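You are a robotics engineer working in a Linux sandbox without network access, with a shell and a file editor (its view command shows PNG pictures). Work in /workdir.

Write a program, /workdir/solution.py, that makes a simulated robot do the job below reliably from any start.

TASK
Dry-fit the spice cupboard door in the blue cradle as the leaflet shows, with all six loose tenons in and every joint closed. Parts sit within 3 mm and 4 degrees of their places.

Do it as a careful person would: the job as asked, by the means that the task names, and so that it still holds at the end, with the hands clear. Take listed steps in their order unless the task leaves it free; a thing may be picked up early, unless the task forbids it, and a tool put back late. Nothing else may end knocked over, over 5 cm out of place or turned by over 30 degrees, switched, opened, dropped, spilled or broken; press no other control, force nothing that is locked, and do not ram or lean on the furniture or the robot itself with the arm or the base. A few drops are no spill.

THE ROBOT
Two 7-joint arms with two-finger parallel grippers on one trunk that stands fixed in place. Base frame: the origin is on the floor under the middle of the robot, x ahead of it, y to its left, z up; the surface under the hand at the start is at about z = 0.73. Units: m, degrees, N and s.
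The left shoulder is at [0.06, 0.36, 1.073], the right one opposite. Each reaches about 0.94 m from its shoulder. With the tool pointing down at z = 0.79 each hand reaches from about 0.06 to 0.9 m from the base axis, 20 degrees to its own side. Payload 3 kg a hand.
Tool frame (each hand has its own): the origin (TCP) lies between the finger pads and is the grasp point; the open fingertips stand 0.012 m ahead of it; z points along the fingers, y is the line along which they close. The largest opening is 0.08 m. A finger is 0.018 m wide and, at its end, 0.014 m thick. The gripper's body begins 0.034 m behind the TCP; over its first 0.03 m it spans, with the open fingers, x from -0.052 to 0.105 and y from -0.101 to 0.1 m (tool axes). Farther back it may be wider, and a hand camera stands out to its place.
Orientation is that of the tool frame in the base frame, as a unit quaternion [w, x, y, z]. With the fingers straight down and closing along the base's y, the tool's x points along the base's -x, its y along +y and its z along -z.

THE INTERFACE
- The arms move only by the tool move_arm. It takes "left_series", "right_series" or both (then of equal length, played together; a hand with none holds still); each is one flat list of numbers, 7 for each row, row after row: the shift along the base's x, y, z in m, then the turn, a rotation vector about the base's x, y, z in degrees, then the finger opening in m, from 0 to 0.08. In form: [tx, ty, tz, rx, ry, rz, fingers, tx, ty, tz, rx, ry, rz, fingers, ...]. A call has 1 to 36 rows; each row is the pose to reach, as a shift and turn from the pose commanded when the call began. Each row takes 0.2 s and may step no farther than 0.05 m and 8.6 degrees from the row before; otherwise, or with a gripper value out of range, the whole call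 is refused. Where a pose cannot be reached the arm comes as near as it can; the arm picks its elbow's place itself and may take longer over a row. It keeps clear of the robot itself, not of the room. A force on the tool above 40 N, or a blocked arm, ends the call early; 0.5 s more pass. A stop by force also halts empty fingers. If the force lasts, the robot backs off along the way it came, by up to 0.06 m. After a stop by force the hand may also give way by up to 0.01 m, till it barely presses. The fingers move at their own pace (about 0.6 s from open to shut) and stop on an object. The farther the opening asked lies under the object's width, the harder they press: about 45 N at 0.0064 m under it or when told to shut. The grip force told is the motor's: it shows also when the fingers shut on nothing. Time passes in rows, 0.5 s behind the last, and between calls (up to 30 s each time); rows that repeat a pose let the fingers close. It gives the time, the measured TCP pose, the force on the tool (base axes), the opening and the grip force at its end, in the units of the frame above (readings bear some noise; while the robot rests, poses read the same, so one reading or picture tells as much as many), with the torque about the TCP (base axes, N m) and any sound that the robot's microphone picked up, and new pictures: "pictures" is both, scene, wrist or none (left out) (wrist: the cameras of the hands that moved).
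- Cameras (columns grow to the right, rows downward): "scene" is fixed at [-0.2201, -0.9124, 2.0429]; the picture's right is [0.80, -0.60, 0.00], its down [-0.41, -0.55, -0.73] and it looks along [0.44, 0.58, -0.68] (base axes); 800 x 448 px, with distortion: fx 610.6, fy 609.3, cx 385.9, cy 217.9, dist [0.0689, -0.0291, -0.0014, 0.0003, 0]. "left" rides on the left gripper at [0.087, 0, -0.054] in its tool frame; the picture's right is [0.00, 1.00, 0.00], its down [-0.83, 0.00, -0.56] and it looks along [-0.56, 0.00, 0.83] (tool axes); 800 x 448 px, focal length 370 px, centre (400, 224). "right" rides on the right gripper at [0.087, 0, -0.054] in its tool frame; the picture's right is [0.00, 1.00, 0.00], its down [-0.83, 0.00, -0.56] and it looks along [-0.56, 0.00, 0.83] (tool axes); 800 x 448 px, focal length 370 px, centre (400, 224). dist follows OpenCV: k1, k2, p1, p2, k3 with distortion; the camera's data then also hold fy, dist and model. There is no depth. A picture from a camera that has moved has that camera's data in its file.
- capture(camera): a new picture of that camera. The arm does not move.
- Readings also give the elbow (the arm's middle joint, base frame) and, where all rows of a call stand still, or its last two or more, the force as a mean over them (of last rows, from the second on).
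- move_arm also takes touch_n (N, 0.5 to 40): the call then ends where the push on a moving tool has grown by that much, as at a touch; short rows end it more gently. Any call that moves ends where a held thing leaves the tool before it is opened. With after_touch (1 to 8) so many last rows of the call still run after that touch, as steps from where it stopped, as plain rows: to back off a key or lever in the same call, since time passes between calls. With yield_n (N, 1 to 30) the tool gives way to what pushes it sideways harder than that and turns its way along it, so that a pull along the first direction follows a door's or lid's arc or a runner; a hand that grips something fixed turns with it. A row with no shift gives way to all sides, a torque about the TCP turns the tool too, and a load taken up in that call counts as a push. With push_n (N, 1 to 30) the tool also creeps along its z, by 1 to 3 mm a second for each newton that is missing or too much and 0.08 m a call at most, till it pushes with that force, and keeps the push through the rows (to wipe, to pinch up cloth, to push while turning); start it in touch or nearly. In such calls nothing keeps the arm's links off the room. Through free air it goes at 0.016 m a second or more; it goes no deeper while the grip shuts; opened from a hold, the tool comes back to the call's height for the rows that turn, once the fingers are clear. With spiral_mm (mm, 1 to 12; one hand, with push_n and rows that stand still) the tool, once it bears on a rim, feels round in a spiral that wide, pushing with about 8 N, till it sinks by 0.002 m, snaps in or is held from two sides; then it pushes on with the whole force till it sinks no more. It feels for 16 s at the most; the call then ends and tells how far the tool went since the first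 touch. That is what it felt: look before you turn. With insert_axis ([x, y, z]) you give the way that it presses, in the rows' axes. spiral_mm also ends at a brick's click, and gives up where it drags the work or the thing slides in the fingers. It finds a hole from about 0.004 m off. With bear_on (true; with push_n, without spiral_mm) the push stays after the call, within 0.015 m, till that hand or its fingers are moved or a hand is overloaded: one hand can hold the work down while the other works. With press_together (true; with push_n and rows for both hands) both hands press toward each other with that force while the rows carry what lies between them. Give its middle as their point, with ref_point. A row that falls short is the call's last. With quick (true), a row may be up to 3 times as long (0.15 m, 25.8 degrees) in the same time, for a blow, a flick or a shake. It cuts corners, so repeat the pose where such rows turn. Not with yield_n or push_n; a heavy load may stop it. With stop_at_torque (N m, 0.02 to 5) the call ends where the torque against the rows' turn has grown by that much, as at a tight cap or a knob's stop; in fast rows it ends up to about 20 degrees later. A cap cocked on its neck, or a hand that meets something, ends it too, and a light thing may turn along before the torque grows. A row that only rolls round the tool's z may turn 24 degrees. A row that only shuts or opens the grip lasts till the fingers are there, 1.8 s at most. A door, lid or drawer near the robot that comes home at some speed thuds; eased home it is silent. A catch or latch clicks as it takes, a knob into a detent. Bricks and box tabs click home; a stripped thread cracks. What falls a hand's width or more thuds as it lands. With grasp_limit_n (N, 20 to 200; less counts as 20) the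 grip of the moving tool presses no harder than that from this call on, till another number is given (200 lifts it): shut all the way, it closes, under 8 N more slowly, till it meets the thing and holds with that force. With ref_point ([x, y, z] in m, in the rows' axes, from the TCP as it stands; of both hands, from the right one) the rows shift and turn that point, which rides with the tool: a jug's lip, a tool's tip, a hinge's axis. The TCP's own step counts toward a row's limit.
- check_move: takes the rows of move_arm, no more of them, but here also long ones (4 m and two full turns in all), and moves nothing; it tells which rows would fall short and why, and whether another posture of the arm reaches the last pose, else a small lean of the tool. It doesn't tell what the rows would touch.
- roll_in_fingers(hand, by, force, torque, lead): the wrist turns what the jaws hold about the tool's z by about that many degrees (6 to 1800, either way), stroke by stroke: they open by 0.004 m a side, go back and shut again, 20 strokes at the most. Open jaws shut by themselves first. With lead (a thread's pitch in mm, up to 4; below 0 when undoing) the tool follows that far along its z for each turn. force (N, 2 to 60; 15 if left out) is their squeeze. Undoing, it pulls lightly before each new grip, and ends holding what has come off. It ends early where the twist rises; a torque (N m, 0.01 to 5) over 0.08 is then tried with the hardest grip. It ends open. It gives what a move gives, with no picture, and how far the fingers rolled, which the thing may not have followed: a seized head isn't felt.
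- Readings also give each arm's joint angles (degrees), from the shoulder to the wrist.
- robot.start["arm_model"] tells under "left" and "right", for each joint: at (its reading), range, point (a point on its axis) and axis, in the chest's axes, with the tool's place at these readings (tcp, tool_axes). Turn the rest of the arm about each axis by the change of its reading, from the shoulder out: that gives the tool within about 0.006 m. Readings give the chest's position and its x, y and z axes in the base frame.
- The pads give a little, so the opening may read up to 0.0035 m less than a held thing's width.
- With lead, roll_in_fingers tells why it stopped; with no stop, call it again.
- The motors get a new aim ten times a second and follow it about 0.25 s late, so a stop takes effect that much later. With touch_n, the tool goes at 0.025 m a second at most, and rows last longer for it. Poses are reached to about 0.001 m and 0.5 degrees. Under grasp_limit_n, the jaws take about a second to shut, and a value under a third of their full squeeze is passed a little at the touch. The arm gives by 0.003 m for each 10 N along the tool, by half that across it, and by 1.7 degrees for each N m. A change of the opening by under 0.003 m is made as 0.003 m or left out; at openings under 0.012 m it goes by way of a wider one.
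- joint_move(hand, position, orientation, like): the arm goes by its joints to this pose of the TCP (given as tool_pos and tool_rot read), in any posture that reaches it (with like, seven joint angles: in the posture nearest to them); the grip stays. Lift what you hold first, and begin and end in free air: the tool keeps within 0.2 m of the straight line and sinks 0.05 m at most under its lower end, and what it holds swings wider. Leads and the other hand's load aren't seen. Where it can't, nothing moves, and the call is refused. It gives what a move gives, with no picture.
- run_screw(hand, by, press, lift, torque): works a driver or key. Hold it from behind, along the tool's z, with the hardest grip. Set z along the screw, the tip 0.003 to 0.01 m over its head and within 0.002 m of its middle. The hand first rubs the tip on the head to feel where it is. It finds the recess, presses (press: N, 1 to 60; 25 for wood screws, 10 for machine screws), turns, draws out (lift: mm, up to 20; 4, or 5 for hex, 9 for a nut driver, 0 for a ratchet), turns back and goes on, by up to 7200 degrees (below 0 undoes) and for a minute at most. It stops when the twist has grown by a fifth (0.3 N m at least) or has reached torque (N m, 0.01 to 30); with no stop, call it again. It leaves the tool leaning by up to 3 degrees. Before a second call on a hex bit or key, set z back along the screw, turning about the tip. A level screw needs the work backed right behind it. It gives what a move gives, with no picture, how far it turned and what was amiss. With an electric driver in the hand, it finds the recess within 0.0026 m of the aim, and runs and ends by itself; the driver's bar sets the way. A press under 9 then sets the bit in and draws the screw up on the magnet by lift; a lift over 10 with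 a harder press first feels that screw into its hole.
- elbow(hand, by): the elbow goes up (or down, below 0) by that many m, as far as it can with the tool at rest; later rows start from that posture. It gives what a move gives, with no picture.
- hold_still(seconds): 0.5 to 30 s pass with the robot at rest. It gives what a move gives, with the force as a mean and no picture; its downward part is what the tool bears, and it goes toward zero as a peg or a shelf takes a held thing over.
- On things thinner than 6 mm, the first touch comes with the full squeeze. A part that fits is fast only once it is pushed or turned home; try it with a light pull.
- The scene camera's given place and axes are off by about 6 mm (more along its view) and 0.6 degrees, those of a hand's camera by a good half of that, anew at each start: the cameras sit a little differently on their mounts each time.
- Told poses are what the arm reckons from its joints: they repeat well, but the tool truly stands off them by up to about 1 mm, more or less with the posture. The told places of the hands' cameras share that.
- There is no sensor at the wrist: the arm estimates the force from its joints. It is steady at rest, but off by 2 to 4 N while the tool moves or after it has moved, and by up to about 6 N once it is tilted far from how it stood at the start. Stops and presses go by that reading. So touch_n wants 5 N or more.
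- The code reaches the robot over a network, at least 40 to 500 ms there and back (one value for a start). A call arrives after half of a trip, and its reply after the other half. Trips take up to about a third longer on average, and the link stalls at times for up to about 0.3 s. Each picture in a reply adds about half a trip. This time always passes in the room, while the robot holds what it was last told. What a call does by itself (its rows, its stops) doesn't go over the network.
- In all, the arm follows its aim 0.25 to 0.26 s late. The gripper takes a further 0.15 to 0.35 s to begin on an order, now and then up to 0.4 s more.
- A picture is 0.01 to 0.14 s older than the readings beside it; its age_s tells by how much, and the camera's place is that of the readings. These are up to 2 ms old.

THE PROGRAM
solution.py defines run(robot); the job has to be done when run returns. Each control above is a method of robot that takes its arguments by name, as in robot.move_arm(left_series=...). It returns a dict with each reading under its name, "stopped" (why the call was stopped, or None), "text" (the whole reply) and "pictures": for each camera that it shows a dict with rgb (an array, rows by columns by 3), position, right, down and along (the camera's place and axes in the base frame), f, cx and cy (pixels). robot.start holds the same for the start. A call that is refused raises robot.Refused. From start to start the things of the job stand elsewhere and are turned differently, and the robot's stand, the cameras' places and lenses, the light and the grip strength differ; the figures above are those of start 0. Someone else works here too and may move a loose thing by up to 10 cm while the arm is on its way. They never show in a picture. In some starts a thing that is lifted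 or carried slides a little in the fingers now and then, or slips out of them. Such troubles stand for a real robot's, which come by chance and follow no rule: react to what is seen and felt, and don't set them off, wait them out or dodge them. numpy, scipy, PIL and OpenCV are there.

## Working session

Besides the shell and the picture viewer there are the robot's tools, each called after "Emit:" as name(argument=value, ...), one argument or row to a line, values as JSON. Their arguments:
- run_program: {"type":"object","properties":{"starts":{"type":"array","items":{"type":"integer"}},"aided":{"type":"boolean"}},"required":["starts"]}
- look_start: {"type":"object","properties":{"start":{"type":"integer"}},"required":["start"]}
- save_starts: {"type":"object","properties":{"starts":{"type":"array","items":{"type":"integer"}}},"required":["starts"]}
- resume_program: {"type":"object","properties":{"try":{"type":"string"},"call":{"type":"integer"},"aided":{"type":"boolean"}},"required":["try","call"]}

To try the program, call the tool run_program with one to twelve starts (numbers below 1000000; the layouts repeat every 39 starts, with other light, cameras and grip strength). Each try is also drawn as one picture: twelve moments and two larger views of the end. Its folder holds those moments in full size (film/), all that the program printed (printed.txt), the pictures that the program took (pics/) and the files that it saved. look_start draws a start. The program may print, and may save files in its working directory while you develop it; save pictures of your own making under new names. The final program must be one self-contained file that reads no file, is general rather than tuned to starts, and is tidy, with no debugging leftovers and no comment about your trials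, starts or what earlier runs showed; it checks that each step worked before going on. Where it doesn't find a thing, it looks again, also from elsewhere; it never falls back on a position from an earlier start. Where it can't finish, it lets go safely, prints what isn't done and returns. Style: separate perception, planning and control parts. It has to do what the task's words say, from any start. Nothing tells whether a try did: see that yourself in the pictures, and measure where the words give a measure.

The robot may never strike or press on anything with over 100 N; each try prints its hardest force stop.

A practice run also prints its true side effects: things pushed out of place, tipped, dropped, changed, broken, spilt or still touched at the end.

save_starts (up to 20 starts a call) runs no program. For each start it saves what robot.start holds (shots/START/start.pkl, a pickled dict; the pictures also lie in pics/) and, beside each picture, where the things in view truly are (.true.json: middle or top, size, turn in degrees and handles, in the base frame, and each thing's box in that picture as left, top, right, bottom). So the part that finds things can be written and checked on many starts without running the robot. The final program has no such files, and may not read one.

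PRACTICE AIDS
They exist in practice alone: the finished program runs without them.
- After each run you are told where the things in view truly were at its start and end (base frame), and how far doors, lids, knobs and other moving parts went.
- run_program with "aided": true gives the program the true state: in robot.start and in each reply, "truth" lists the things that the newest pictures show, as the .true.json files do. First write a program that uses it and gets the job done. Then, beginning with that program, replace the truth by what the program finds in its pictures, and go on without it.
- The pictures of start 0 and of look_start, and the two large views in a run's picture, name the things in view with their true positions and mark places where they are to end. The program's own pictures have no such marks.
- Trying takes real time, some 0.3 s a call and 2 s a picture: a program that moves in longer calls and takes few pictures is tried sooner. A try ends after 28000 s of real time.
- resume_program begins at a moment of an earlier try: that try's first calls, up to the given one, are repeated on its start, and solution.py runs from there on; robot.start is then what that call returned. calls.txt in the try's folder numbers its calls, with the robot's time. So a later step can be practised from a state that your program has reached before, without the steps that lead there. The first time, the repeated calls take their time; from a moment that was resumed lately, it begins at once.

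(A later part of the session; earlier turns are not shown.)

```bash
cd /workdir; cat src/g_job.py
```

```text
SURVEY = [((-0.24, 0.08, 0.38), 0, 0), ((-0.05, 0.20, 0.32), 0, -10), ((-0.08, 0.10, 0.30), 75, 0),
          ((-0.18, 0.22, 0.32), -10, 25), ((-0.06, 0.36, 0.32), -90, 0), ((-0.10, 0.12, 0.30), -150, 0)]
"""Tool places, yaws and pitches from which the left hand looks over the kit; the right one mirrors them."""
LOOKOUTS = [(0.38, 0.08, 1.17), (0.55, 0.0, 1.17), (0.45, 0.3, 1.17)]
"""Tool places, in the base frame, from which the left hand looks for the kit."""
DISTRICTS = np.array(list(itertools.product((-0.15, 0.06), (0.3, 0, -0.3), [0.02])))
"""Spots around which the board is searched."""
CRADLE_PLAY = spread((1.2, 0.9, 0.2), (3, 0.1, 0.4))
HOME, NEARLY_HOME = 1.5 * MM, 2.8 * MM
"""How far above its place a part may feel and still count as home: at once, and after all pressing."""
PATIENCE = 14
"""How many moves may go by without a seat being filled."""


class Job:
    """Builds the door, checking each move by sight and feel; `part` is the one that is being worked on."""

    def __init__(self, robot):
        self.arms = {hand: Arm(robot, hand) for hand in HANDS}
        self.scene = Scene()
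        self.planner = Planner(self.scene, {hand: arm.reach for hand, arm in self.arms.items()},
                               {hand: arm.calibration for hand, arm in self.arms.items()})
        self.steps = leaflet_steps()
        self.seats = [seat for step in self.steps for seat in step]
        self.transfer = self.part = None
        self.dead_ends = 0

    @property
    def loose(self):
        return [part for part in self.scene.parts if all(seat.part is not part for seat in self.seats)]

    @property
    def open_seats(self):
        """The empty seats of the first step that isn't done."""
        return first([seat for seat in step if not seat.part] for step in self.steps)

    def take_arm(self, hand):
        """One arm works at a time; the other waits aside."""
        self.arms[OTHER[hand]].park()
        return self.arms[hand]

    def travel(self, arm, goal, load=None):
        arm.frame = arm.calibration.kit
        way = self.planner.way(arm.hand, arm.tool, goal, max(arm.opening, arm.gap), load)
        arm.move(*way, stride=0.035 if load else 0.048)

    # ---- looking ----

    def locate_kit(self):
        arm, views = self.take_arm("left"), []
        for place in LOOKOUTS:
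            arm.move(arm.tool.shifted(Z * max(0.33 - arm.tool.t[2], 0)), arm.frame.inv @ tool_pose(place), stride=0.048)
            views.append(arm.look())
            kit = find_kit(views)
            if kit is not None:
                return kit
        raise Impasse("the kit with the blue cradle isn't in sight")

    def tour(self, hand, poses):
        """Pictures from those of the poses that a hand reaches."""
        views = []
        for pose, strain in zip(poses, self.planner.strain(hand, poses)):
            if strain < np.inf:
                arm = self.take_arm(hand)
                arm.opening = FULLY_OPEN
                with suppress(OutOfReach):
                    self.travel(arm, pose)
                views.append(arm.look())
        return views

    def survey(self):
        """Find the kit, calibrate both hand cameras on it and find the parts that stand loose."""
        kit, views = self.locate_kit(), []
        for hand, side in HANDS.items():
            calibration = self.arms[hand].calibration
            calibration.start_from(kit)
            own = self.tour(hand, [tool_pose((x, side * y, z), side * yaw, pitch) for (x, y, z), yaw, pitch in SURVEY])
            if not self.scene.calibrate(own).confirms:
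                raise Impasse(f"the {hand} camera's pictures don't match the kit")
            kit = calibration.kit
            views += own
        self.scene.leaflet.pose = find_leaflet(views) or self.scene.leaflet.pose
        for part in [part for part in self.scene.parts if "stile" in part.kind]:
            if self.scene.weigh(part, views).share < 0.75:
                self.scene.lose(part)
        self.scene.search(views)
        self.search()

    def search(self):
        """Look for the missing parts, if there are any: where one was seen last, and then all over the board.

        A stile is looked at once more from around its middle, so that both its ends show.
        """
        near = self.scene.last_seen
        for spot in [near, *sorted(DISTRICTS, key=lambda district: np.linalg.norm(district - near))]:
            for part in self.search_around(spot) if self.scene.missing else []:
                if "stile" in part.kind and part in self.loose and np.linalg.norm(part.pose.t - spot) > 0.07:
                    self.scene.lose(part)
                    self.search_around(part.pose.t)
        self.scene.ghosts = []

    def search_around(self, spot):
        """Look at a spot from all sides; find and return the missing parts there, and those that have been knocked."""
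        tours, views = {hand: self.planner.viewpoints(hand, spot) for hand in HANDS}, []
        for hand in sorted(HANDS, key=lambda hand: 2.5 * self.arms[hand].parked - len(tours[hand])):
            if len(views) < 4:
                views += self.tour(hand, tours[hand])
        if len(views) < 2:
            return []
        for view in views:
            self.scene.locate(view)
        region = np.clip(spot + np.array([(-0.22, -0.22, -1), (0.22, 0.22, 1)]), *EVERYWHERE)
        seats = [(seat.kind, seat.pose.shifted(Z * rise)) for seat in self.seats if not seat.part for rise in (0, 0.008, 0.016)]
        found = self.scene.search(views, region, seats)
        knocked = [part for part in self.loose if self.scene.has_gone(part, views)]
        for part in knocked:
            self.scene.lose(part)
        return found + (self.scene.search(views, region, seats) if knocked else [])

    def find_again(self, part):
        if part in self.loose:
            self.scene.lose(part)
        self.search()

    def observe(self, arm):
        """Look, and bring the scene and the arm's own frame up to date."""
        view = arm.look()
        evidence = self.scene.observe(view)
        arm.frame = view.frame
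        bottom = self.seats[0]
        if bottom.part:
            bottom.part.pose = bottom.pose.nudged(np.clip(bottom.pose.step_to(bottom.part.pose), -CRADLE_PLAY, CRADLE_PLAY))
        return view, evidence

    # ---- taking ----

    def sight(self, arm, part):
        """Make sure that a part about to be taken is where, and what, it is thought to be."""
        part.unsettle()
        view, evidence = self.observe(arm)
        evidence = evidence[part] if evidence[part].share > 0.85 else self.scene.catch(part, view)
        if evidence.points >= 12 and not evidence.confirms:
            raise Mishap(f"the {part.kind} isn't where it was")
        self.check_grooves(part, view)

    def check_grooves(self, part, view):
        """A rail that turns out to be another, or the other way round, puts all the loose ones in doubt."""
        if part.kind in RAILS and self.scene.is_mistaken(part, view):
            for rail in [rail for rail in self.loose if rail.kind in RAILS and rail is not part]:
                self.scene.lose(rail)
            raise Mishap("a rail's grooves aren't as they seemed from afar")

    def close_on(self, arm, grasp):
        if not arm.hold(grasp.width) or arm.gap > grasp.span + 0.0015:
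            raise Mishap(f"the fingers didn't close on the {grasp.kind}")

    def pick(self, arm, transfer):
        part, grasp = transfer.part, transfer.grasp
        arm.opening = transfer.opening
        self.travel(arm, grasp.above(part.pose, 0.045))
        self.sight(arm, part)
        arm.move(grasp.above(part.pose, 0.035), grasp.above(part.pose, 0))
        if part.play is STANDING:
            self.sight(arm, part)
            arm.move(grasp.above(part.pose, 0))
        self.close_on(arm, grasp)
        out = part.pose.R[:, 2] if part.pose.lean < 15 else Z
        part.put(grasp.held(arm.tool.inv @ part.pose), grasp.play * (2 if part.play is LYING else 1), arm)
        arm.move(arm.tool.shifted(out * 0.035), stride=0.012)

    def hand_over(self, giver, transfer):
        """Pass the held part to the other hand, which takes it by its top; returns that arm."""
        part, taker, grasp = transfer.part, self.arms[transfer.onward.hand], transfer.onward.grasp

        def before(distance):
            return part.place @ grasp.pose @ Pose(-Z * distance)

        self.travel(giver, transfer.seat.pose @ transfer.grasp.pose, part)
        part.put(self.scene.caught_slide(part, giver.look()), LYING, giver)
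        taker.opening = transfer.onward.opening
        self.travel(taker, before(0.12))
        fingers = Body("fingertips", Pose(), holder=giver)
        fingers.shape = finger_shape(giver.gap)
        for distance in (0.06, 0.03):
            taker.move(before(distance))
            view = taker.look()
            taker.frame = view.frame
            if not self.scene.catch(part, view, [fingers]).confirms:
                raise Mishap(f"the {taker.hand} hand doesn't make out the {part.kind}")
        taker.move(before(0.025), before(0), stride=0.01)
        self.close_on(taker, grasp)
        part.put(grasp.held(taker.tool.inv @ part.place), grasp.play * 2, taker)
        self.transfer = transfer.onward
        giver.grip(transfer.grasp.release)
        giver.move(giver.tool @ Pose(-Z * 0.1))
        return self.take_arm(taker.hand)

    def drag(self, arm, drag):
        """Bear on a part with the shut fingertips and slide it along."""
        part, arm.opening = drag.part, 0
        self.travel(arm, (part.pose @ drag.touch).shifted(Z * 0.045))
        self.sight(arm, part)
        touch = part.pose @ drag.touch
        arm.move(touch.shifted(Z * 0.008))
        arm.push(touch, -DRAG_DEPTH)
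        arm.play(arm.rows([touch.shifted(drag.shift - Z * DRAG_DEPTH)], 0.008))
        part.put(part.pose.shifted(drag.shift), LYING)
        arm.move(touch.shifted(drag.shift + Z * 0.045))

    # ---- placing ----

    def check_hold(self, arm, part, seat):
        """See how a part lies in the hand over its seat; the other hand looks too at those that hide it."""
        view, _ = self.observe(arm)
        if seat.guides:
            self.check_grooves(part, view)
        if seat.guides and part.kind in ("panel", "top stile"):
            watcher = self.arms[OTHER[arm.hand]]
            if watcher.parked:
                self.travel(watcher, self.planner.watching(watcher.hand, seat.pose.t * (1, 1, 0) + Z * 0.22, arm.tool))
            self.observe(watcher)

    def lower(self, arm, seat, home):
        """Feel whether the held part goes into its guides, and if so push it in; tells whether it went."""
        clear, under = seat.depth + 0.004, seat.depth - seat.probe
        if seat.depth and arm.push(home, clear, clear, under) > under + 0.004:
            return False
        if seat.depth > 0.05:
            arm.play(arm.rows([home.shifted(Z * 0.014)], 0.015))
        if seat.kind == "tenon" and seat.guides:
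            height = arm.push(home, 0.002)
            arm.push(home, height - MM)
        else:
            height = arm.bear_down(home, min(seat.force, 15), enough=MM)
        return height < under or not seat.depth

    def insert(self, arm, transfer):
        """Bring the held part to its seat and into its guides; returns the tool's pose with the part home."""
        part, seat = transfer.part, transfer.seat

        def home(lift=0.0):
            return (seat.aim() @ transfer.flip @ part.pose.inv).shifted(Z * lift)

        self.travel(arm, home(seat.depth + HOVER), part)
        self.check_hold(arm, part, seat)
        arm.move(home(seat.depth + 0.015), home(seat.depth + 0.005), stride=0.012)
        for attempt, offset in enumerate(search_pattern(10)):
            self.check_hold(arm, part, seat)
            pose = home().shifted(offset)
            if self.lower(arm, seat, pose):
                return pose
            arm.push(pose, seat.depth + 0.007)
            part.play = transfer.grasp.play * min(2 + attempt / 2, 3)
            for guide in seat.guiding_parts():
                guide.unsettle(0.5)
        raise Mishap(f"the {part.kind} doesn't go into its place")

    def place(self, arm, transfer):
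        part, seat = transfer.part, transfer.seat
        home = self.insert(arm, transfer)
        arm.grip(transfer.grasp.release)
        part.put(seat.aim(), SEATED[part.kind] if seat.depth else STANDING if seat.pose.lean < 1 else LYING)
        if seat in self.seats:
            self.drive_home(arm, seat, part, home)
        arm.opening = max(0.04, arm.opening) if seat.depth else arm.opening
        arm.move(home.shifted(Z * 0.055))
        for guide in seat.guiding_parts():
            guide.unsettle(0.5)
        self.confirm(arm, seat, part)

    def drive_home(self, arm, seat, part, tool):
        """Press a part that is in its guides home, harder and at other spots if it stays proud."""
        top = seat.aim().shifted(Z * SIZES[seat.kind][2] / 2)
        middle = top.inv(tool.t)[0]
        for along, force in ((0, seat.force), (1, seat.force + 4), (-1, seat.force + 4)):
            proud = self.press(arm, seat, top((middle + along * 0.006, 0, 0)), tool.R, force)
            if proud < HOME:
                break
        seat.jammed = proud > NEARLY_HOME
        if seat.jammed:
            raise Mishap(f"the {seat.name} doesn't go home")

    def press(self, arm, seat, spot, attitude, force):
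        """Press on a spot with the shut fingers; returns how far it stays above its proper height."""
        touch = touching(spot, attitude)
        arm.move(touch.shifted(Z * 0.018))
        if arm.opening:
            arm.grip(0)
        proud = arm.bear_down(touch, force)
        arm.move(touch.shifted(Z * 0.018))
        if proud < -0.003:
            raise Mishap(f"the {seat.name} isn't in its place")
        return proud

    def confirm(self, arm, seat, part):
        """Look at a part that has been put down, and count it as seated if it is so."""
        view, evidence = self.observe(arm)
        if evidence[part].denies:
            raise Mishap(f"the {part.kind} isn't where it was put")
        self.check_grooves(part, view)
        if seat in self.seats:
            seat.part = part

    def hover_to_press(self, spot):
        """Bring a hand over a spot in the open; returns its arm and the tool's pose for pressing."""
        hand, attitude = self.planner.pressing(spot)
        arm, touch = self.take_arm(hand), touching(spot, attitude)
        arm.opening = 0.04
        self.travel(arm, touch.shifted(Z * 0.045))
        self.observe(arm)
        return arm, touch

    def press_in(self, seat, part):
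        """Press home a part that is found in its guides."""
        self.part = part
        arm, touch = self.hover_to_press(seat.aim().t + Z * SIZES[seat.kind] / 2)
        self.drive_home(arm, seat, part, touch)
        part.put(seat.aim(), SEATED[part.kind])
        arm.opening = 0.04
        arm.move(touch.shifted(Z * 0.055))
        self.confirm(arm, seat, part)

    def close_joints(self):
        """Press the top stile down over each rail, again where need be; returns how far the worst joint stays open."""
        top, gaps = self.seats[-1], dict.fromkeys(sorted(JOINTS, key=abs, reverse=True), np.inf)
        for joint in list(gaps) * 3:
            if gaps[joint] > HOME:
                spot = top.part.pose.t * (1, 0, 0) + (0, joint * MM, top.pose.t[2] + SIZES[top.kind][2] / 2)
                try:
                    arm, touch = self.hover_to_press(spot)
                    gaps[joint] = self.press(arm, top, spot, touch.R, 30)
                except Mishap as mishap:
                    self.note(mishap)
                    self.free_hands()
        return max(gaps.values())

    # ---- the job ----

    def advance(self):
        """Do one move toward the next step of the leaflet."""
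        seats, self.part = self.open_seats, None
        move = self.planner.next_move(seats, self.loose)
        self.dead_ends = 0 if move else self.dead_ends + 1
        if move is None:
            self.part = first(part for seat in seats for part in self.loose if part.kind == seat.kind)
            raise (Mishap if self.dead_ends < 3 else Impasse)(f"no way is seen to get the {seats[0].name} into place")
        arm, self.part = self.take_arm(move.hand), move.part
        if arm.is_twisted:
            arm.park()
        if isinstance(move, Drag):
            self.drag(arm, move)
            self.planner.setbacks += 1
        else:
            self.transfer = move
            self.pick(arm, move)
            if move.onward:
                arm = self.hand_over(arm, move)
            self.place(arm, self.transfer)
        if move.part.play is LYING:
            self.find_again(move.part)

    def note(self, mishap):
        print(f"Trying anew: {mishap}.")
        self.planner.setbacks += 1

    def free_hands(self):
        """After a mishap: get the hands clear, and set down what one of them still holds."""
        part = self.part
        if part and part.holder and not part.holder.hold(self.transfer.grasp.width):
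            self.scene.lose(part)
        holder = part and part.holder
        for arm in self.arms.values():
            if arm is not holder and not arm.parked:
                arm.back_off()
        if holder:
            aside = self.planner.setting_down(self.transfer, self.loose)
            if aside is None:
                raise Impasse(f"there is no place to set the {part.kind} down")
            self.transfer = aside
            self.place(self.take_arm(holder.hand), aside)

    def recover(self):
        """After a mishap: free the hands, find the part again, and press it home if it stands in a seat.

        One that has jammed there is taken out again instead, but for a tenon, which only needs more force.
        """
        self.free_hands()
        self.find_again(self.part)
        for seat, part in itertools.product(self.open_seats or [], self.loose):
            if seat.takes(part) and not seat.part and (not seat.jammed or part.kind == "tenon"):
                self.press_in(seat, part)

    def assemble(self):
        upset, moves = False, 0
        while self.open_seats:
            if moves == PATIENCE:
                raise Impasse(f"the {self.open_seats[0].name} keeps going wrong")
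            seats, moves = self.open_seats, moves + 1
            try:
                self.recover() if upset else self.advance()
                upset = False
            except Mishap as mishap:
                self.note(mishap)
                upset = True
            if self.open_seats != seats:
                moves = self.planner.setbacks = 0

    def inspect(self):
        """Close the joints and look the door over; returns what is amiss."""
        faults = [] if self.close_joints() < NEARLY_HOME else ["a joint stays open"]
        seen = {seat: Evidence() for seat in self.seats}
        for view in self.tour("left", [tool_pose((-0.09, y, 0.27), 0, -20) for y in (0.1, -0.05)]):
            evidence = self.scene.observe(view)
            seen = {seat: seen[seat] + evidence[seat.part] for seat in self.seats}
        return faults + [f"the {seat.name} isn't seen in its place" for seat in self.seats
                         if seat.kind != "tenon" and (seen[seat].denies or not seat.takes(seat.part))]

    def let_go(self):
        """Set down what is held, in a proper place or else where it is, and take the hands away."""
        if self.part and self.part.holder:
            with suppress(Impasse, Mishap):
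                self.free_hands()
        for arm in self.arms.values():
            with suppress(Mishap):
                if self.part and self.part.holder is arm:
                    arm.put_down()
                arm.park()


def run(robot):
    job = Job(robot)
    try:
        job.survey()
        job.assemble()
        faults = job.inspect()
    except (Impasse, Mishap, robot.Refused) as reason:
        faults = [str(reason)] + [f"the {seat.name} isn't fitted" for seat in job.seats if not seat.part]
    job.let_go()
    print("Not done: " + "; ".join(faults) + "." if faults else "The door is dry-fitted in the cradle.")
```

```bash
cd /workdir; cat src/a_geometry.py src/b_kit.py src/f_arm.py
```

```text
"""Dry-fit the spice cupboard door in the blue cradle, in the order of the leaflet.

The file has four parts: geometry (shapes of the kit), perception (fitting those
shapes to the hand cameras' pictures), planning (grasps, reach, clearance) and
control (arm moves and the job itself).

Poses of things are kept in the kit frame: origin on the board under the middle
of the cradle, x away from the robot, y along the cradle to the left, z up.
Lengths are in m, angles in degrees unless a name says otherwise.
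"""
import itertools
from contextlib import suppress

import cv2
import numpy as np
from scipy.spatial import cKDTree
from scipy.spatial.transform import Rotation

# =============================================================================
# Geometry
# =============================================================================

MM = 0.001
DEG = np.pi / 180
X, Y, Z = np.eye(3)


def rotation(rotvec):
    return Rotation.from_rotvec(np.array(rotvec, float)).as_matrix()


def rotvec_of(matrix):
    return Rotation.from_matrix(matrix).as_rotvec()


def turn(axis, degrees):
    return rotation(axis * degrees * DEG)


def unit(v):
    return v / np.maximum(np.linalg.norm(v, axis=-1, keepdims=True), 1e-12)


def first(things):
    return next(filter(None, things), None)


class Pose:
    """A rigid transform; `a @ b` chains two of them and `a(points)` maps points."""

    def __init__(self, t=(0, 0, 0), R=None):
        self.t = np.array(t, float)
        self.R = np.eye(3) if R is None else np.array(R, float)

    def __matmul__(self, other):
        return Pose(self.R @ other.t + self.t, self.R @ other.R)

    def __call__(self, points):
        return np.asarray(points) @ self.R.T + self.t

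    @property
    def inv(self):
        return Pose(-self.R.T @ self.t, self.R.T)

    @property
    def yaw(self):
        return np.arctan2(self.R[1, 0], self.R[0, 0]) / DEG

    @property
    def lean(self):
        """Angle between this pose's z axis and the vertical."""
        return np.arccos(np.clip(self.R[2, 2], -1, 1)) / DEG

    def shifted(self, by):
        return Pose(self.t + by, self.R)

    def nudged(self, step):
        """Moved by a shift and a turn (radians), both in its own axes."""
        return self @ Pose(step[:3], rotation(step[3:]))

    def step_to(self, other):
        rel = self.inv @ other
        return np.r_[rel.t, rotvec_of(rel.R)]


def upright(x, y, z, yaw=0.0):
    return Pose((x, y, z), turn(Z, yaw))


class Shape:
    """Straight edges (to match pictures) and solid boxes (for hiding and clearance).

    An edge holds its two ends, the normals of the two faces that meet there and
    its rounding radius. The builders take millimetres.
    """

    def __init__(self):
        self.edges = np.zeros((0, 4, 3))
        self.radii = np.zeros(0)
        self.boxes = np.zeros((0, 2, 3))

    @property
    def vagueness(self):
        """How far from its place each edge may appear: rounded ones, and feet in their own shadow, the most."""
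        foot = (np.abs(self.edges[:, :2, 2]).max(1) < 1.5 * MM) & (self.edges[:, 2:, 2].min(1) < -0.9)
        return 0.04 * MM + 0.12 * self.radii + 0.5 * MM * foot

    def edge(self, a, b, n1, n2, radius=0.0):
        row = [np.array(a) * MM, np.array(b) * MM, n1, n2]
        self.edges = np.concatenate([self.edges, [row]])
        self.radii = np.append(self.radii, radius * MM)

    def solid(self, xs, ys, zs):
        box = np.sort(np.array([xs, ys, zs], float), axis=1).T * MM
        self.boxes = np.concatenate([self.boxes, [box]])
        return self

    def prism(self, outline, axis, span, radius=0.0):
        """Edges of an outline, given in the two axes that follow `axis`, drawn out along it."""
        w, u, v = np.roll(np.eye(3), -axis, axis=0)
        corners = np.array([a * u + b * v for a, b in outline])
        following = np.roll(corners, -1, axis=0)
        sense = np.sign(np.cross(corners, following).sum(axis=0) @ w)
        normals = unit(np.cross(following - corners, w)) * sense
        low, high = sorted(span)
        for i, (a, b) in enumerate(zip(corners, following)):
            self.edge(a + low * w, b + low * w, normals[i], -w, radius)
            self.edge(a + high * w, b + high * w, normals[i], w, radius)
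            if np.cross(normals[i - 1], normals[i]) @ w * sense > 0:
                self.edge(a + low * w, a + high * w, normals[i - 1], normals[i], radius)
        return self

    def block(self, xs, ys, zs, radius=0.0):
        (x0, x1), (y0, y1), span = [(min(s) + radius, max(s) - radius) for s in (xs, ys, zs)]
        self.prism([(x0, y0), (x1, y0), (x1, y1), (x0, y1)], 2, span, radius)
        return self.solid(*[(min(s) + radius / 2, max(s) - radius / 2) for s in (xs, ys, zs)])

    def line(self, a, b, z):
        """An edge drawn on a level face: the top face if z is above zero, else the bottom."""
        up = Z * np.sign(z)
        self.edge((*a, z), (*b, z), up, up)

    def mouth(self, x, y, size_x, size_y, z):
        """The rim of a rectangular pocket."""
        corners = [(x + i * size_x / 2, y + j * size_y / 2) for i, j in ((-1, -1), (1, -1), (1, 1), (-1, 1))]
        for a, b in zip(corners, corners[1:] + corners[:1]):
            self.line(a, b, z)
        return self


class Boxes:
    """A set of turned boxes, made from pairs of a pose and the boxes that stand at it."""

    def __init__(self, *groups):
        self.centres = np.concatenate([pose(boxes.mean(1)) for pose, boxes in groups])
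        self.axes = np.concatenate([np.tile(pose.R.T, (len(boxes), 1, 1)) for pose, boxes in groups])
        self.halves = np.concatenate([(boxes[:, 1] - boxes[:, 0]) / 2 for _, boxes in groups])

    def clearance(self, other):
        """A lower bound of the distance to another set; negative if the two overlap."""
        mine, theirs = np.broadcast_arrays(self.axes[:, None], other.axes[None])
        crossed = np.cross(mine[:, :, :, None], theirs[:, :, None]).reshape(*mine.shape[:2], 9, 3)
        tests = np.concatenate([mine, theirs, unit(crossed + 1e-9)], axis=2).swapaxes(-1, -2)
        apart = np.abs((self.centres[:, None] - other.centres)[:, :, None] @ tests)
        extent = self.halves[:, None, None] @ np.abs(mine @ tests) + other.halves[:, None] @ np.abs(theirs @ tests)
        return (apart - extent).max(-1).min()


SIZES = {kind: np.array(size) * MM for kind, size in {
    "bottom stile": (330, 20, 45), "top stile": (330, 20, 45),
    "end rail": (48, 20, 125), "twin rail": (48, 20, 125),
    "tenon": (22, 8, 40), "panel": (104, 6, 138)}.items()}
RAILS = ("end rail", "twin rail")
GRIP_DEPTHS = {kind: 16.3 * MM if kind == "tenon" else 26 * MM for kind in SIZES}
JOINTS = (141, 0, -141)
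MORTISE_LENGTH, MORTISE_WIDTH, GROOVE_WIDTH, GROOVE_DEPTH = 23, 8.5, 7, 8
BOARD_X, BOARD_Y, BOARD_THICKNESS = (-250, 130), (-460, 460), 9
TENON_POCKETS = list(itertools.product((-180, -125), (-245, -292, -339)))
PANEL_SLOTS = [(-10, -290), (50, -290)]
STILE_NOTCHES = {"bottom stile": -190, "top stile": -120}
RACK_FLOOR = 4
TABLE_HEIGHT = 0.73
LEAFLET_LEAN = Pose(R=turn(Y, 28))


def inset(points):
    """How far points lie inside the board's outline."""
    low, high = np.array([BOARD_X, BOARD_Y]).T * MM
    return np.minimum(points[..., :2] - low, high - points[..., :2]).min(-1)


def kit_shape():
    """The board with the cradle and the racks that are fixed on it."""
    kit = Shape().block((-50, 50), (-185, 185), (0, 12), 1)
    for end in (-1, 1):
        for side in (-1, 1):
            cheek = [(12, side * 10.7), (31, side * 10.7), (36, side * 13.4), (36, side * 24), (12, side * 32)]
            kit.prism(cheek, 1, (end * 80, end * 130)).solid((side * 10.7, side * 25), (end * 80, end * 130), (12, 33))
        stop = [(end * y, z) for y, z in ((166, 12), (166, 31), (170, 36), (182, 36), (182, 12))]
        kit.prism(stop, 0, (-20, 20)).solid((-20, 20), (end * 166, end * 182), (12, 33))
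        teeth = ((-215, -201), (-179, -131), (-109, -95))
        comb = [(z, x) for left, right in teeth for z, x in ((RACK_FLOOR, left), (18, left), (18, right), (RACK_FLOOR, right))]
        kit.prism([(0, -215), *comb[1:-1], (0, -95)], 1, (end * 98, end * 122))
        for xs, top in [((-215, -95), RACK_FLOOR)] + [(xs, 18) for xs in teeth]:
            kit.solid(xs, (end * 98, end * 122), (0, top))
    kit.block((-170, 10), (230, 310), (0, 32))
    for x in (-15, -80, -145):
        kit.mouth(x, 270, 22.4, 50.4, 32)
    kit.block((-28, 68), (-358, -222), (0, 28))
    for x, y in PANEL_SLOTS:
        kit.mouth(x, y, 8.4, 107, 28)
    kit.block((-200, -105), (-364, -220), (0, 19))
    for x, y in TENON_POCKETS:
        kit.mouth(x, y, 10.4, 24.4, 19)
    kit.mouth(np.mean(BOARD_X), 0, np.ptp(BOARD_X), np.ptp(BOARD_Y), 0.01)
    return kit.solid(BOARD_X, BOARD_Y, (-BOARD_THICKNESS, 0))


def stile_shape(groove_face):
    """A stile with its groove and mortises on top (1) or underneath (-1)."""
    top, floor = 22.5 * groove_face, (22.5 - GROOVE_DEPTH) * groove_face
    long, wide, groove = MORTISE_LENGTH / 2, MORTISE_WIDTH / 2, GROOVE_WIDTH / 2
    stile = Shape().prism([(-165, -10), (165, -10), (165, 10), (-165, 10)], 2, (-22.5, 22.5))
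    stile.solid((-165, 165), (-10, 10), (-top, floor))
    for side in (-1, 1):
        stile.solid((-165, 165), (side * groove, side * 10), (floor, top))
        stile.solid((side * (JOINTS[0] + long), side * 165), (-10, 10), (floor, top))
        stile.line((side * (JOINTS[0] + long), -wide), (side * (JOINTS[0] + long), wide), top)
        for joint in JOINTS:
            stile.line((joint - long, side * wide), (joint + long, side * wide), top)
        for x in (long, JOINTS[0] - long):
            stile.line((side * x, -groove), (side * x, groove), floor)
        for end in (-1, 1):
            stile.line((end * long, side * groove), (end * (JOINTS[0] - long), side * groove), top)
    return stile


def rail_shape(grooved):
    """A rail with a mortise in each end and a groove in the edges listed (1 for +x, -1 for -x)."""
    rail, outline, groove, floor = Shape(), [], GROOVE_WIDTH / 2, 24 - GROOVE_DEPTH
    for side in (1, -1):
        notch = [(24, -groove), (floor, -groove), (floor, groove), (24, groove)] if side in grooved else []
        outline += [(side * x, side * y) for x, y in [(24, -10), *notch, (24, 10)]]
        rail.solid((-24, 24), (side * groove, side * 10), (-62.5, 62.5))
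        rail.mouth(0, 0, MORTISE_LENGTH, MORTISE_WIDTH, side * 62.5)
    rail.solid((-floor if -1 in grooved else -24, floor), (-10, 10), (-62.5, 62.5))
    return rail.prism(outline, 2, (-62.5, 62.5))


def fingertip_shape():
    """The lines that a hand camera sees on its own fully open fingers, in the tool frame."""
    lines = [((41.5, 8.1), (52, 8.1)), ((41, -6.9), (49, -6.9)), ((49.1, 8.1), (49.1, -6.9)), ((53.9, 4), (54, -8))]
    fingertips = Shape()
    for side, line in itertools.product((-1, 1), lines):
        fingertips.edge(*[(9.45, side * y, z) for y, z in line], X, X)
    return fingertips


SHAPES = {
    "kit": kit_shape(), "fingertips": fingertip_shape(),
    "table": Shape().solid((-600, 600), (-800, 800), (-50, -BOARD_THICKNESS)),
    "leaflet": Shape().solid((0, 100), (-290, 290), (0, 305)), "label": Shape().solid((-246, -223), (317, 445), (0, 2)),
    "bottom stile": stile_shape(1), "top stile": stile_shape(-1),
    "end rail": rail_shape((1,)), "twin rail": rail_shape((1, -1)),
    "tenon": Shape().block((-11, 11), (-4, 4), (-20, 20), 2.2),
    "panel": Shape().block((-52, 52), (-3, 3), (-69, 69), 2)}
HALF_TURNS = [Pose(R=np.diag(signs)) for signs in ((1, 1, 1), (-1, -1, 1), (1, -1, -1), (-1, 1, -1))]
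SYMMETRIES = {kind: HALF_TURNS[:2] if "stile" in kind else HALF_TURNS[::2] if kind == "end rail" else HALF_TURNS
              for kind in SIZES}
"""The half turns that leave a part looking as it did."""


def bounds(kind):
    return np.array([[-SIZES[kind] / 2, SIZES[kind] / 2]])


def corners(kind):
    return np.array(list(itertools.product(*bounds(kind)[0].T)))


def mismatch(pose, other, kind, symmetries):
    """How far the corners of a part lie apart between two poses, but for these symmetries."""
    points = corners(kind)
    return min(np.linalg.norm((pose @ half_turn)(points) - other(points), axis=1).max() for half_turn in symmetries)


def standing(kind, x, y, floor, yaw=90.0):
    """The pose of a part that stands on a floor; millimetres."""
    return upright(x * MM, y * MM, floor * MM + SIZES[kind][2] / 2, yaw)


RACK_PLACES = ([("tenon", standing("tenon", x, y, RACK_FLOOR)) for x, y in TENON_POCKETS]
               + [("panel", standing("panel", x, y, RACK_FLOOR)) for x, y in PANEL_SLOTS]
               + [(kind, standing(kind, x, 0, RACK_FLOOR)) for kind, x in STILE_NOTCHES.items()])
RACK_DEPTHS = {"tenon": 15 * MM, "panel": 24 * MM, "bottom stile": 14 * MM, "top stile": 14 * MM}


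# =============================================================================
# Control
# =============================================================================

class Mishap(Exception):
    """Something went otherwise than planned; the step is looked at and tried anew."""


class OutOfReach(Mishap):
    """A hand stays short of its goal although nothing holds it back."""


class Impasse(Exception):
    """The job can't be finished."""


SOFTEST, STIFFEST = 1260, 3300
"""Newtons per metre that the aim lies under a tool which bears on something; it depends on the arm's posture."""
SPLAY = 0.22
"""How far such a tool is driven away from the shoulder, for each length that it gives way upward."""
PARKING_POSTURE = [-26.0, -46.0, 0.0, 152.0, 0.0, 74.0, -71.0]
"""Joint angles, with the elbow up, for the parking pose of either arm."""


def eased(strides):
    """Fractions of a way that is so many full strides long, with short steps at both ends."""
    count = int(np.ceil(strides)) + (2 if strides > 0.4 else 0)
    ramp = np.minimum(np.arange(count), np.arange(count)[::-1]) if count else np.zeros(1)
    steps = np.minimum((ramp + 1) / 3, 1)
    return np.cumsum(steps) / steps.sum()


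class Arm:
    """Moves one arm to poses in the kit frame.

    `aim` is the pose last commanded, in the base frame; `frame` maps kit poses to such poses.
    """

    def __init__(self, robot, hand):
        self.robot, self.hand = robot, hand
        self.reading = robot.start
        self.reach = Reach(robot.start, hand)
        self.calibration = Calibration(self.told.inv @ camera_pose(robot.start["pictures"][hand]))
        self.aim, self.frame = self.told, self.calibration.kit
        self.opening, self.least_gap = FULLY_OPEN, -np.inf
        self.parked = False

    @property
    def told(self):
        w, *xyz = self.reading[self.hand + "_tool_rot"]
        return Pose(self.reading[self.hand + "_tool_pos"], Rotation.from_quat([*xyz, w]).as_matrix())

    @property
    def tool(self):
        return self.frame.inv @ self.told

    @property
    def gap(self):
        return self.reading[self.hand + "_finger_gap"]

    @property
    def force(self):
        return np.array(self.reading[self.hand + "_contact_force"])

    @property
    def is_twisted(self):
        return abs(self.reading[self.hand + "_joint angles"][2]) > 40

    def play(self, poses, **options):
        """Command a row for each of these base-frame poses."""
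        self.parked = False
        for first in range(0, len(poses), 24):
            rows = poses[first:first + 24]
            series = [float(value) for pose in rows
                      for value in (*(pose.t - self.aim.t), *rotvec_of(pose.R @ self.aim.R.T) / DEG, self.opening)]
            self.reading = self.robot.move_arm(**{self.hand + "_series": series}, **options)
            self.aim = self.told if self.reading["stopped"] else rows[-1]
            if self.reading["stopped"]:
                raise Mishap(f"the {self.hand} arm was stopped: {self.reading['stopped']}")
            if self.gap < self.least_gap:
                raise Mishap(f"the {self.hand} hand has lost what it held")

    def rows(self, goals, stride):
        """Rows that lead by way of these poses, easing in and out of each."""
        corners, rows = [self.aim] + [self.frame @ goal for goal in goals], []
        for start, end in zip(corners, corners[1:]):
            turned = np.abs(self.reach.angles(end) - self.reach.angles(start)).sum()
            strides = max(np.linalg.norm(end.t - start.t) / stride, turned / 7)
            if strides > 0.05 or end is corners[-1]:
                rows += self.reach.line(start, end, eased(strides))
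        return rows

    def move(self, *goals, stride=0.02):
        """Go through free air by way of these poses, and make sure that the last is reached."""
        for _ in range(2):
            self.play(self.rows(goals, stride))
            error = self.aim.step_to(self.told)
            if np.all(np.abs(error) < spread(2, 1.5)):
                self.aim = self.aim.nudged(0.3 * error)
                return
            self.aim, goals = self.told, goals[-1:]
            if np.linalg.norm(self.force) > 9:
                raise Mishap(f"the {self.hand} hand has met something")
        raise OutOfReach(f"the {self.hand} hand doesn't get to its place")

    def push(self, pose, *levels, contact=-np.inf):
        """Aim at these heights above a pose, one after the other, whether or not the tool can follow.

        `contact` is the height at which it is expected to bear on something. Returns the height at which it ends.
        """
        goal, rows = self.frame @ pose, []
        inward = unit((self.reach.shoulder - goal.t) * (1, 1, 0))
        at = (self.frame.inv @ self.aim).t[2] - pose.t[2]
        for level in levels:
            count = int(np.ceil(abs(level - at) / (0.005 if level < at else 0.012))) or 1
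            rows += [goal.shifted(Z * height + inward * SPLAY * max(contact - height, 0))
                     for height in np.linspace(at, level, count + 1)[1:]]
            at = level
        self.play(rows)
        return self.tool.t[2] - pose.t[2]

    def bear_down(self, pose, force, enough=-0.004):
        """Lower the tool to a pose and on, till it presses with a force or is low enough; then ease off.

        Returns its height above the pose.
        """
        idle, level, height = self.force[2], -0.003, 0.001
        for _ in range(10):
            height = self.push(pose, level, contact=height)
            missing = force - max(self.force[2] - idle, (height - level) * SOFTEST)
            if missing < 3 or height < enough:
                break
            level -= missing / STIFFEST
        self.push(pose, height - 0.5 * MM, contact=height)
        return height

    def grip(self, opening):
        self.opening, self.least_gap = opening, -np.inf
        self.play([self.aim])

    def hold(self, width):
        """Shut the fingers and tell whether a thing of that width is between them; if so, watch that it stays."""
        self.grip(0)
        held = self.gap > width - 0.004
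        self.least_gap = width - 0.004 if held else -np.inf
        return held

    def look(self):
        self.play([self.aim], pictures="wrist")
        return View(self.reading["pictures"][self.hand], self.hand, self.told, self.gap, self.calibration)

    def back_off(self):
        """Let go of whatever is between the fingers, and draw back."""
        self.grip(max(self.opening, min(self.gap + 0.012, FULLY_OPEN)))
        if self.tool.t[2] < 0.33:
            with suppress(OutOfReach):
                self.move(self.tool @ Pose(-Z * 0.06))

    def put_down(self):
        """Go straight down till the load touches something, and leave it there."""
        with suppress(Mishap):
            self.play(self.rows([self.tool.shifted(-Z * self.tool.t[2])], 0.02), touch_n=7)
        self.back_off()

    def park(self):
        if not self.parked:
            self.frame = self.calibration.kit
            with suppress(OutOfReach):
                self.move(self.tool.shifted(Z * max(0.3 - self.tool.t[2], 0)),
                          self.frame.inv @ parking_pose(self.hand), stride=0.048)
            if self.is_twisted:
                self.untwist()
            self.parked = True

    def untwist(self):
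        """Take up the usual posture at the parking pose; steep hand poses leave the elbow swung aside."""
        pose = parking_pose(self.hand)
        *xyz, w = Rotation.from_matrix(pose.R).as_quat().tolist()
        with suppress(self.robot.Refused):
            self.reading = self.robot.joint_move(hand=self.hand, position=pose.t.tolist(), orientation=[w, *xyz],
                                                 like=PARKING_POSTURE)
            self.aim = self.told
```

```bash
cd /workdir; cat src/c_fit.py
```

```text
# =============================================================================
# Perception
# =============================================================================

class Body:
    """A shape at a pose: in the kit frame, or in the tool frame of the arm that is its `holder`.

    `play` tells how far, in its own axes, a touch may shift it, and `doubt` how far it may be off now.
    """

    def __init__(self, kind, pose, play=None, holder=None):
        self.kind, self.shape = kind, SHAPES[kind]
        self.put(pose, play, holder)

    def put(self, pose, play, holder=None):
        self.pose, self.play, self.doubt, self.holder = pose, play, play, holder
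        self.as_put = pose

    def unsettle(self, share=1.0):
        self.doubt = np.maximum(self.doubt, share * self.play)

    @property
    def place(self):
        """The pose in the kit frame, also while it is held."""
        return self.holder.tool @ self.pose if self.holder else self.pose

    @property
    def is_creased(self):
        """A raised panel's narrow sides catch the light, so their inner borders may show better than its outline."""
        return self.kind == "panel" and self.holder is not None


def finger_shape(gap):
    """Generous solids around both fingers, in the tool frame."""
    shape, half = Shape(), gap / MM / 2
    for side in (-1, 1):
        shape.solid((-10.5, 10.5), (side * (half + 0.8), side * (half + 17)), (-10, 14))
        shape.solid((-13, 13), (side * (half + 5), side * (half + 32)), (-40, -4))
    return shape


class Calibration:
    """What is known of one arm: its camera's true mount, where it sees the kit, and its `errors` at some poses."""

    def __init__(self, told_mount):
        self.told_mount = told_mount
        self.start_from(Pose((0, 0, TABLE_HEIGHT + BOARD_THICKNESS * MM)))

    def start_from(self, kit):
        self.mount, self.kit = self.told_mount, kit
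        self.errors = []
        self.doubt()

    def doubt(self):
        self.covariance = np.diag(np.r_[spread((3, 3, 4), 0.4), spread((8, 8, 3), (0.2, 0.2, 1.5))] ** 2)

    def error_near(self, told):
        """The arm's likely error at a pose, and the doubt of that, from the nearest pose at which it is known."""
        kept, error, doubt = 0, Pose(), ARM_ERROR
        for other, *known in self.errors:
            nearness = np.exp(-np.sum((other.step_to(told) / spread(250, 50)) ** 2))
            if nearness > 0.97 * kept:
                kept, (error, doubt) = nearness, known
        return (Pose().nudged(kept * Pose().step_to(error)),
                np.sqrt((kept * doubt) ** 2 + (1 - kept ** 2) * ARM_ERROR ** 2 + (0.15 * ARM_ERROR) ** 2))


def spread(shift_mm, turn_deg):
    """Standard deviations of the six freedoms of a pose."""
    return np.r_[np.ones(3) * shift_mm * MM, np.ones(3) * turn_deg * DEG]


ARM_ERROR = spread(0.7, 0.12)
PITCH = 4
"""Pixels from one point to the next along a body's edges."""


class View:
    """A hand camera's picture, with the estimate of where the tool truly was."""

    def __init__(self, picture, hand, told, gap, calibration):
        self.hand, self.told, self.calibration = hand, told, calibration
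        self.fingers = finger_shape(gap)
        self.image = cv2.GaussianBlur(np.asarray(picture["rgb"], np.float32), (0, 0), 0.7)
        self.height, self.width = self.image.shape[:2]
        self.focal = picture["f"]
        self.centre = np.array([picture["cx"], picture["cy"]]) - 0.5
        self.arm_error, self.doubt = calibration.error_near(told)

    @property
    def tool(self):
        return self.calibration.kit.inv @ self.told @ self.arm_error

    @property
    def camera(self):
        return self.tool @ self.calibration.mount

    @property
    def frame(self):
        """Maps kit poses to the arm's own readings, as they hold near this view."""
        return self.told @ self.tool.inv

    def carries(self, body):
        return body.holder is not None and body.holder.hand == self.hand

    def to_camera(self, body):
        return self.calibration.mount.inv @ body.pose if self.carries(body) else self.camera.inv @ body.place

    def pixels(self, points):
        return points[..., :2] / np.maximum(points[..., 2:], 1e-3) * self.focal + self.centre

    def colours(self, pixels):
        """Colours at an array of pixel positions of shape (rows, columns, 2)."""
        return cv2.remap(self.image, pixels.astype(np.float32), None, cv2.INTER_LINEAR)

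    def open_area(self):
        """A mask of the picture that is 1 but for its border and the fingers."""
        mask = np.pad(np.ones((self.height - 8, self.width - 8), np.float32), 4)
        for box in self.fingers.boxes:
            corners = self.calibration.mount.inv(list(itertools.product(*box.T)))
            cv2.fillConvexPoly(mask, cv2.convexHull(self.pixels(corners).astype(np.int32)), 0)
        return mask


def camera_pose(picture):
    axes = np.array([picture["right"], picture["down"], picture["along"]]).T
    return Pose(picture["position"], Rotation.from_matrix(axes).as_matrix())


def free_share(points, pose, boxes, slack=0.25 * MM):
    """What share of the way from the camera to each point (camera frame) is free of boxes that stand at `pose`."""
    origin = pose.inv.t
    rays = points @ pose.R
    rays = np.where(np.abs(rays) < 1e-9, 1e-9, rays)[:, None]
    a, b = (boxes[:, 0] + slack - origin) / rays, (boxes[:, 1] - slack - origin) / rays
    enter, leave = np.minimum(a, b).max(-1), np.maximum(a, b).min(-1)
    return np.where((enter < leave) & (leave > 0), enter, 1).min(-1, initial=1)


def edge_points(view, body):
    """Points along the edges of a body that face the camera; rounded edges mostly count only in outline.

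    Returns the points and their edges' directions in the body's frame, and the edges' numbers.
    """
    pose = view.to_camera(body)
    edges, radii = body.shape.edges, body.shape.radii
    eye = pose.inv.t
    along = unit(edges[:, 1] - edges[:, 0])
    sight = eye - edges[:, 0]
    front = (edges[:, 2:] * sight[:, None]).sum(-1) > 0
    crease, ridge = front.all(1), edges[:, 2:].sum(1)
    shown = front.any(1) & ((radii == 0) | ~crease | body.is_creased)
    outward = unit(np.where(crease[:, None], ridge, np.cross(along, sight)))
    outward *= (np.sign((outward * ridge).sum(-1)) * radii)[:, None]
    a, b = pose(edges[:, 0] + outward), pose(edges[:, 1] + outward)

    wide, high = (view.centre - 6) / view.focal
    walls = np.array([[1, 0, wide], [-1, 0, wide], [0, 1, high], [0, -1, high]])
    da, db = a @ walls.T, b @ walls.T
    cut = da / np.where(np.abs(da - db) < 1e-12, 1e-12, da - db)
    first, last = np.where(da < 0, cut, 0).max(1), np.where(db < 0, cut, 1).min(1)
    shown &= ~((da < 0) & (db < 0)).any(1) & (first < last)
    a, b = a + (b - a) * first[:, None], a + (b - a) * last[:, None]
    length = np.linalg.norm(view.pixels(a) - view.pixels(b), axis=1)
    margin = np.where(radii > 0, 0, 2.5)
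    counts = np.where(shown & (length > 2 * margin + 1), np.ceil((length - 2 * margin) / PITCH), 0).astype(int)

    number = np.repeat(np.arange(len(edges)), counts)
    rank = np.arange(counts.sum()) - np.repeat(np.cumsum(counts) - counts, counts)
    a, b, length, margin = a[number], b[number], length[number], margin[number]
    s = ((margin + (length - 2 * margin) * (rank + 0.5) / counts[number]) / length)[:, None]
    s = s * a[:, 2:] / (s * a[:, 2:] + (1 - s) * b[:, 2:])
    return pose.inv(a + (b - a) * s), along[number], number


def image_normals(points, directions):
    """Unit normals, in the picture, of lines through camera-frame points."""
    return unit(np.cross(points, directions)[..., :2])


class Samples:
    """The edge points of some bodies that a view should show, with the image edges near them."""

    def __init__(self, view, bodies, others=()):
        self.view, self.bodies = view, list(bodies)
        found = [edge_points(view, body) for body in self.bodies]
        self.local, self.along, self.edge = (np.concatenate(column) for column in zip(*found))
        self.owner = np.concatenate([np.full(len(f[0]), i) for i, f in enumerate(found)])
        self.vagueness = np.concatenate([body.shape.vagueness[f[2]] for body, f in zip(self.bodies, found)])
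        points = self.points()
        clear = free_share(points, view.calibration.mount.inv, view.fingers.boxes) == 1
        clear |= np.array([body.kind == "fingertips" for body in self.bodies])[self.owner]
        for body in dict.fromkeys([*self.bodies, *others]):
            clear &= free_share(points, view.to_camera(body), body.shape.boxes) == 1
        self.keep(clear)

    def keep(self, chosen):
        self.local, self.along = self.local[chosen], self.along[chosen]
        self.edge, self.owner, self.vagueness = self.edge[chosen], self.owner[chosen], self.vagueness[chosen]
        points, directions = self.points(), self.along.copy()
        for i, body in enumerate(self.bodies):
            directions[self.owner == i] = self.along[self.owner == i] @ self.view.to_camera(body).R.T
        self.pixels, self.normals = self.view.pixels(points), image_normals(points, directions)
        self.scale = self.view.focal / points[:, 2]
        self.zoom = np.clip(0.13 / points[:, 2], 1, 2.5)

    def points(self):
        points = np.zeros_like(self.local)
        for i, body in enumerate(self.bodies):
            points[self.owner == i] = self.view.to_camera(body)(self.local[self.owner == i])
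        return points

    def crowded(self):
        """Points with another, parallel edge so near that the two blur into one."""
        i, j = cKDTree(self.pixels).query_pairs(PITCH + 1, output_type="ndarray").T
        apart = np.abs(((self.pixels[i] - self.pixels[j]) * self.normals[i]).sum(1))
        parallel = np.abs((self.normals[i] * self.normals[j]).sum(1)) > 0.9
        close = parallel & (apart > 0.5) & (apart < 2.8)
        return np.isin(np.arange(len(self.local)), np.r_[i[close], j[close]])

    def search(self, reach, crowded_too=False):
        """Find the image edges within `reach` pixels of each point, across its edge; more for near points.

        Tells whether there are points enough for that.
        """
        self.keep(crowded_too | ~self.crowded() | np.array([body.is_creased for body in self.bodies])[self.owner])
        if len(self.local) < 4:
            return False
        reach = np.ceil(reach * self.zoom.max())
        offsets = np.arange(-reach - 2, reach + 2.1, 0.5)
        line = self.pixels[:, None] + offsets[:, None] * self.normals[:, None]
        tangent = (self.normals[:, ::-1] * (1, -1))[:, None]
        profile = sum(self.view.colours(line + k * tangent) for k in (-1.5, -0.5, 0.5, 1.5)) / 4
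        slope = np.linalg.norm(profile[:, 3:] - profile[:, :-3], axis=-1)
        offsets = (offsets[3:] + offsets[:-3]) / 2
        level = (profile[:, 3:] + profile[:, :-3]).mean(-1) / 2
        before, here, after = slope[:, :-2], slope[:, 1:-1], slope[:, 2:]
        strongest = cv2.dilate(slope, np.ones((1, 15), np.uint8))[:, 1:-1]
        peak = (here >= before) & (here > after) & (here > 0.35 * strongest) & (here > 5)
        relative = here / (level[:, 1:-1] + 25)
        self.strength = np.where(peak, relative ** 2 / (relative ** 2 + 0.1 ** 2), 0)
        bend = np.minimum(before - 2 * here + after, -1e-6)
        self.found = offsets[1:-1] + 0.25 * np.clip((before - after) / bend, -1, 1)
        return True

    def match(self, blur):
        """Each point's distance to its image edge, in pixels, and the trust in that match."""
        moved = ((self.view.pixels(self.points()) - self.pixels) * self.normals).sum(1)
        misses = self.found - moved[:, None]
        weights = self.strength * np.exp(-0.5 * (misses / (blur * self.zoom[:, None])) ** 2)
        total = weights.sum(1)
        return (weights * misses).sum(1) / (total + 1e-9), total / (total + 0.08)

    def jacobian(self, points, frame):
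        """Pixel motion across the edges per nudge of a frame (given in camera axes) that carries them."""
        pull = np.c_[self.normals, -(self.normals * points[:, :2]).sum(1) / points[:, 2]]
        pull *= self.view.focal / points[:, 2:]
        return np.c_[pull @ frame.R, np.cross(points - frame.t, pull) @ frame.R]

    def weights(self):
        """Points of one edge err together, so a long edge counts for less than its points."""
        _, group, size = np.unique(self.owner * 1000 + self.edge, return_inverse=True, return_counts=True)
        return 1 / (0.5 ** 2 + (0.1 ** 2 + (self.vagueness * self.scale) ** 2) * size[group])

    def agreeing(self):
        """Which of the points lie on an image edge."""
        misses, trust = self.match(0.8)
        return (trust > 0.5) & (np.abs(misses) < self.zoom)

    def evidence(self):
        """The Evidence for each body as it stands now."""
        agree = self.agreeing()
        return {body: Evidence((self.owner == i).sum(), agree[self.owner == i].sum())
                for i, body in enumerate(self.bodies)}


class Evidence:
    """How many edge points of a body should show, and how many of them do."""

    def __init__(self, points=0, agreeing=0):
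        self.points, self.agreeing = int(points), int(agreeing)

    def __add__(self, other):
        return Evidence(self.points + other.points, self.agreeing + other.agreeing)

    @property
    def share(self):
        return self.agreeing / max(self.points, 1)

    @property
    def weight(self):
        return self.agreeing - 0.5 * self.points

    @property
    def confirms(self):
        return self.points >= 12 and self.share >= 0.55

    @property
    def proves(self):
        return self.points >= 40 and self.share >= 0.66

    @property
    def denies(self):
        return self.points >= 30 and self.share < 0.35


def narrowing(blur):
    """Two rounds of ever smaller distances, in pixels, within which edges are matched."""
    return np.geomspace(blur, 1.2, 7), np.geomspace(1.2, 0.6, 5)


def fit_view(view, bodies, loose=(), others=(), calibrate=False, blur=2.5):
    """Adjust the view and those of the bodies that are `loose` till their edges match the picture.

    `others` only hide edges. With `calibrate`, the camera's mount and the kit's place are
    adjusted as well. Returns the Evidence for each body.
    """
    cal = view.calibration
    unknown = [(view, "arm_error")] + [(body, "pose") for body in loose]
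    information = np.diag(np.concatenate([view.doubt, *(body.doubt for body in loose)]) ** -2)
    if calibrate:
        unknown += [(cal, "mount"), (cal, "kit")]
        information = np.pad(information, (0, 12))
        information[-12:, -12:] = np.linalg.inv(cal.covariance)
    priors = [getattr(*slot) for slot in unknown]

    for schedule in narrowing(blur):
        samples = Samples(view, bodies, others)
        if not samples.search(2.5 * schedule[0]):
            return {body: Evidence() for body in bodies}
        standing = np.array([not view.carries(body) for body in bodies])[samples.owner, None]
        for width in schedule:
            points = samples.points()
            columns = [-samples.jacobian(points, cal.mount.inv) * standing]
            columns += [samples.jacobian(points, view.to_camera(body)) * (samples.owner == bodies.index(body))[:, None]
                        for body in loose]
            if calibrate:
                columns += [-samples.jacobian(points, Pose()), samples.jacobian(points, view.camera.inv) * standing]
            J = np.hstack(columns)
            misses, trust = samples.match(width)
            weighted = J.T * trust * samples.weights()
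            drift = np.concatenate([prior.step_to(getattr(*slot)) for prior, slot in zip(priors, unknown)])
            covariance = np.linalg.inv(weighted @ J + information)
            step = covariance @ (weighted @ misses - information @ drift)
            for slot, part in zip(unknown, step.reshape(-1, 6)):
                setattr(*slot, getattr(*slot).nudged(part))
    if calibrate:
        cal.covariance = covariance[-12:, -12:]
    view.doubt, *doubts = np.sqrt(np.diag(covariance)).reshape(-1, 6)
    for body, doubt in zip(loose, doubts):
        body.doubt = np.maximum(doubt, 0.25 * body.play)
    return samples.evidence()


def fit_part(part, views, others=(), blur=2.5):
    """Adjust one part, within its play, to several views at once; returns the Evidence for it."""
    prior, information = part.pose, np.diag(part.play ** -2)
    for schedule in narrowing(blur):
        sets = [Samples(view, [part], others) for view in views]
        sets = [samples for samples in sets if samples.search(2.5 * schedule[0])]
        for width in schedule:
            stiffness, pull = information, -information @ prior.step_to(part.pose)
            for samples in sets:
                J = samples.jacobian(samples.points(), samples.view.to_camera(part))
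                misses, trust = samples.match(width)
                weighted = J.T * trust * samples.weights()
                stiffness, pull = stiffness + weighted @ J, pull + weighted @ misses
            part.pose = part.pose.nudged(np.linalg.solve(stiffness, pull))
    return sum((samples.evidence()[part] for samples in sets), Evidence())
```

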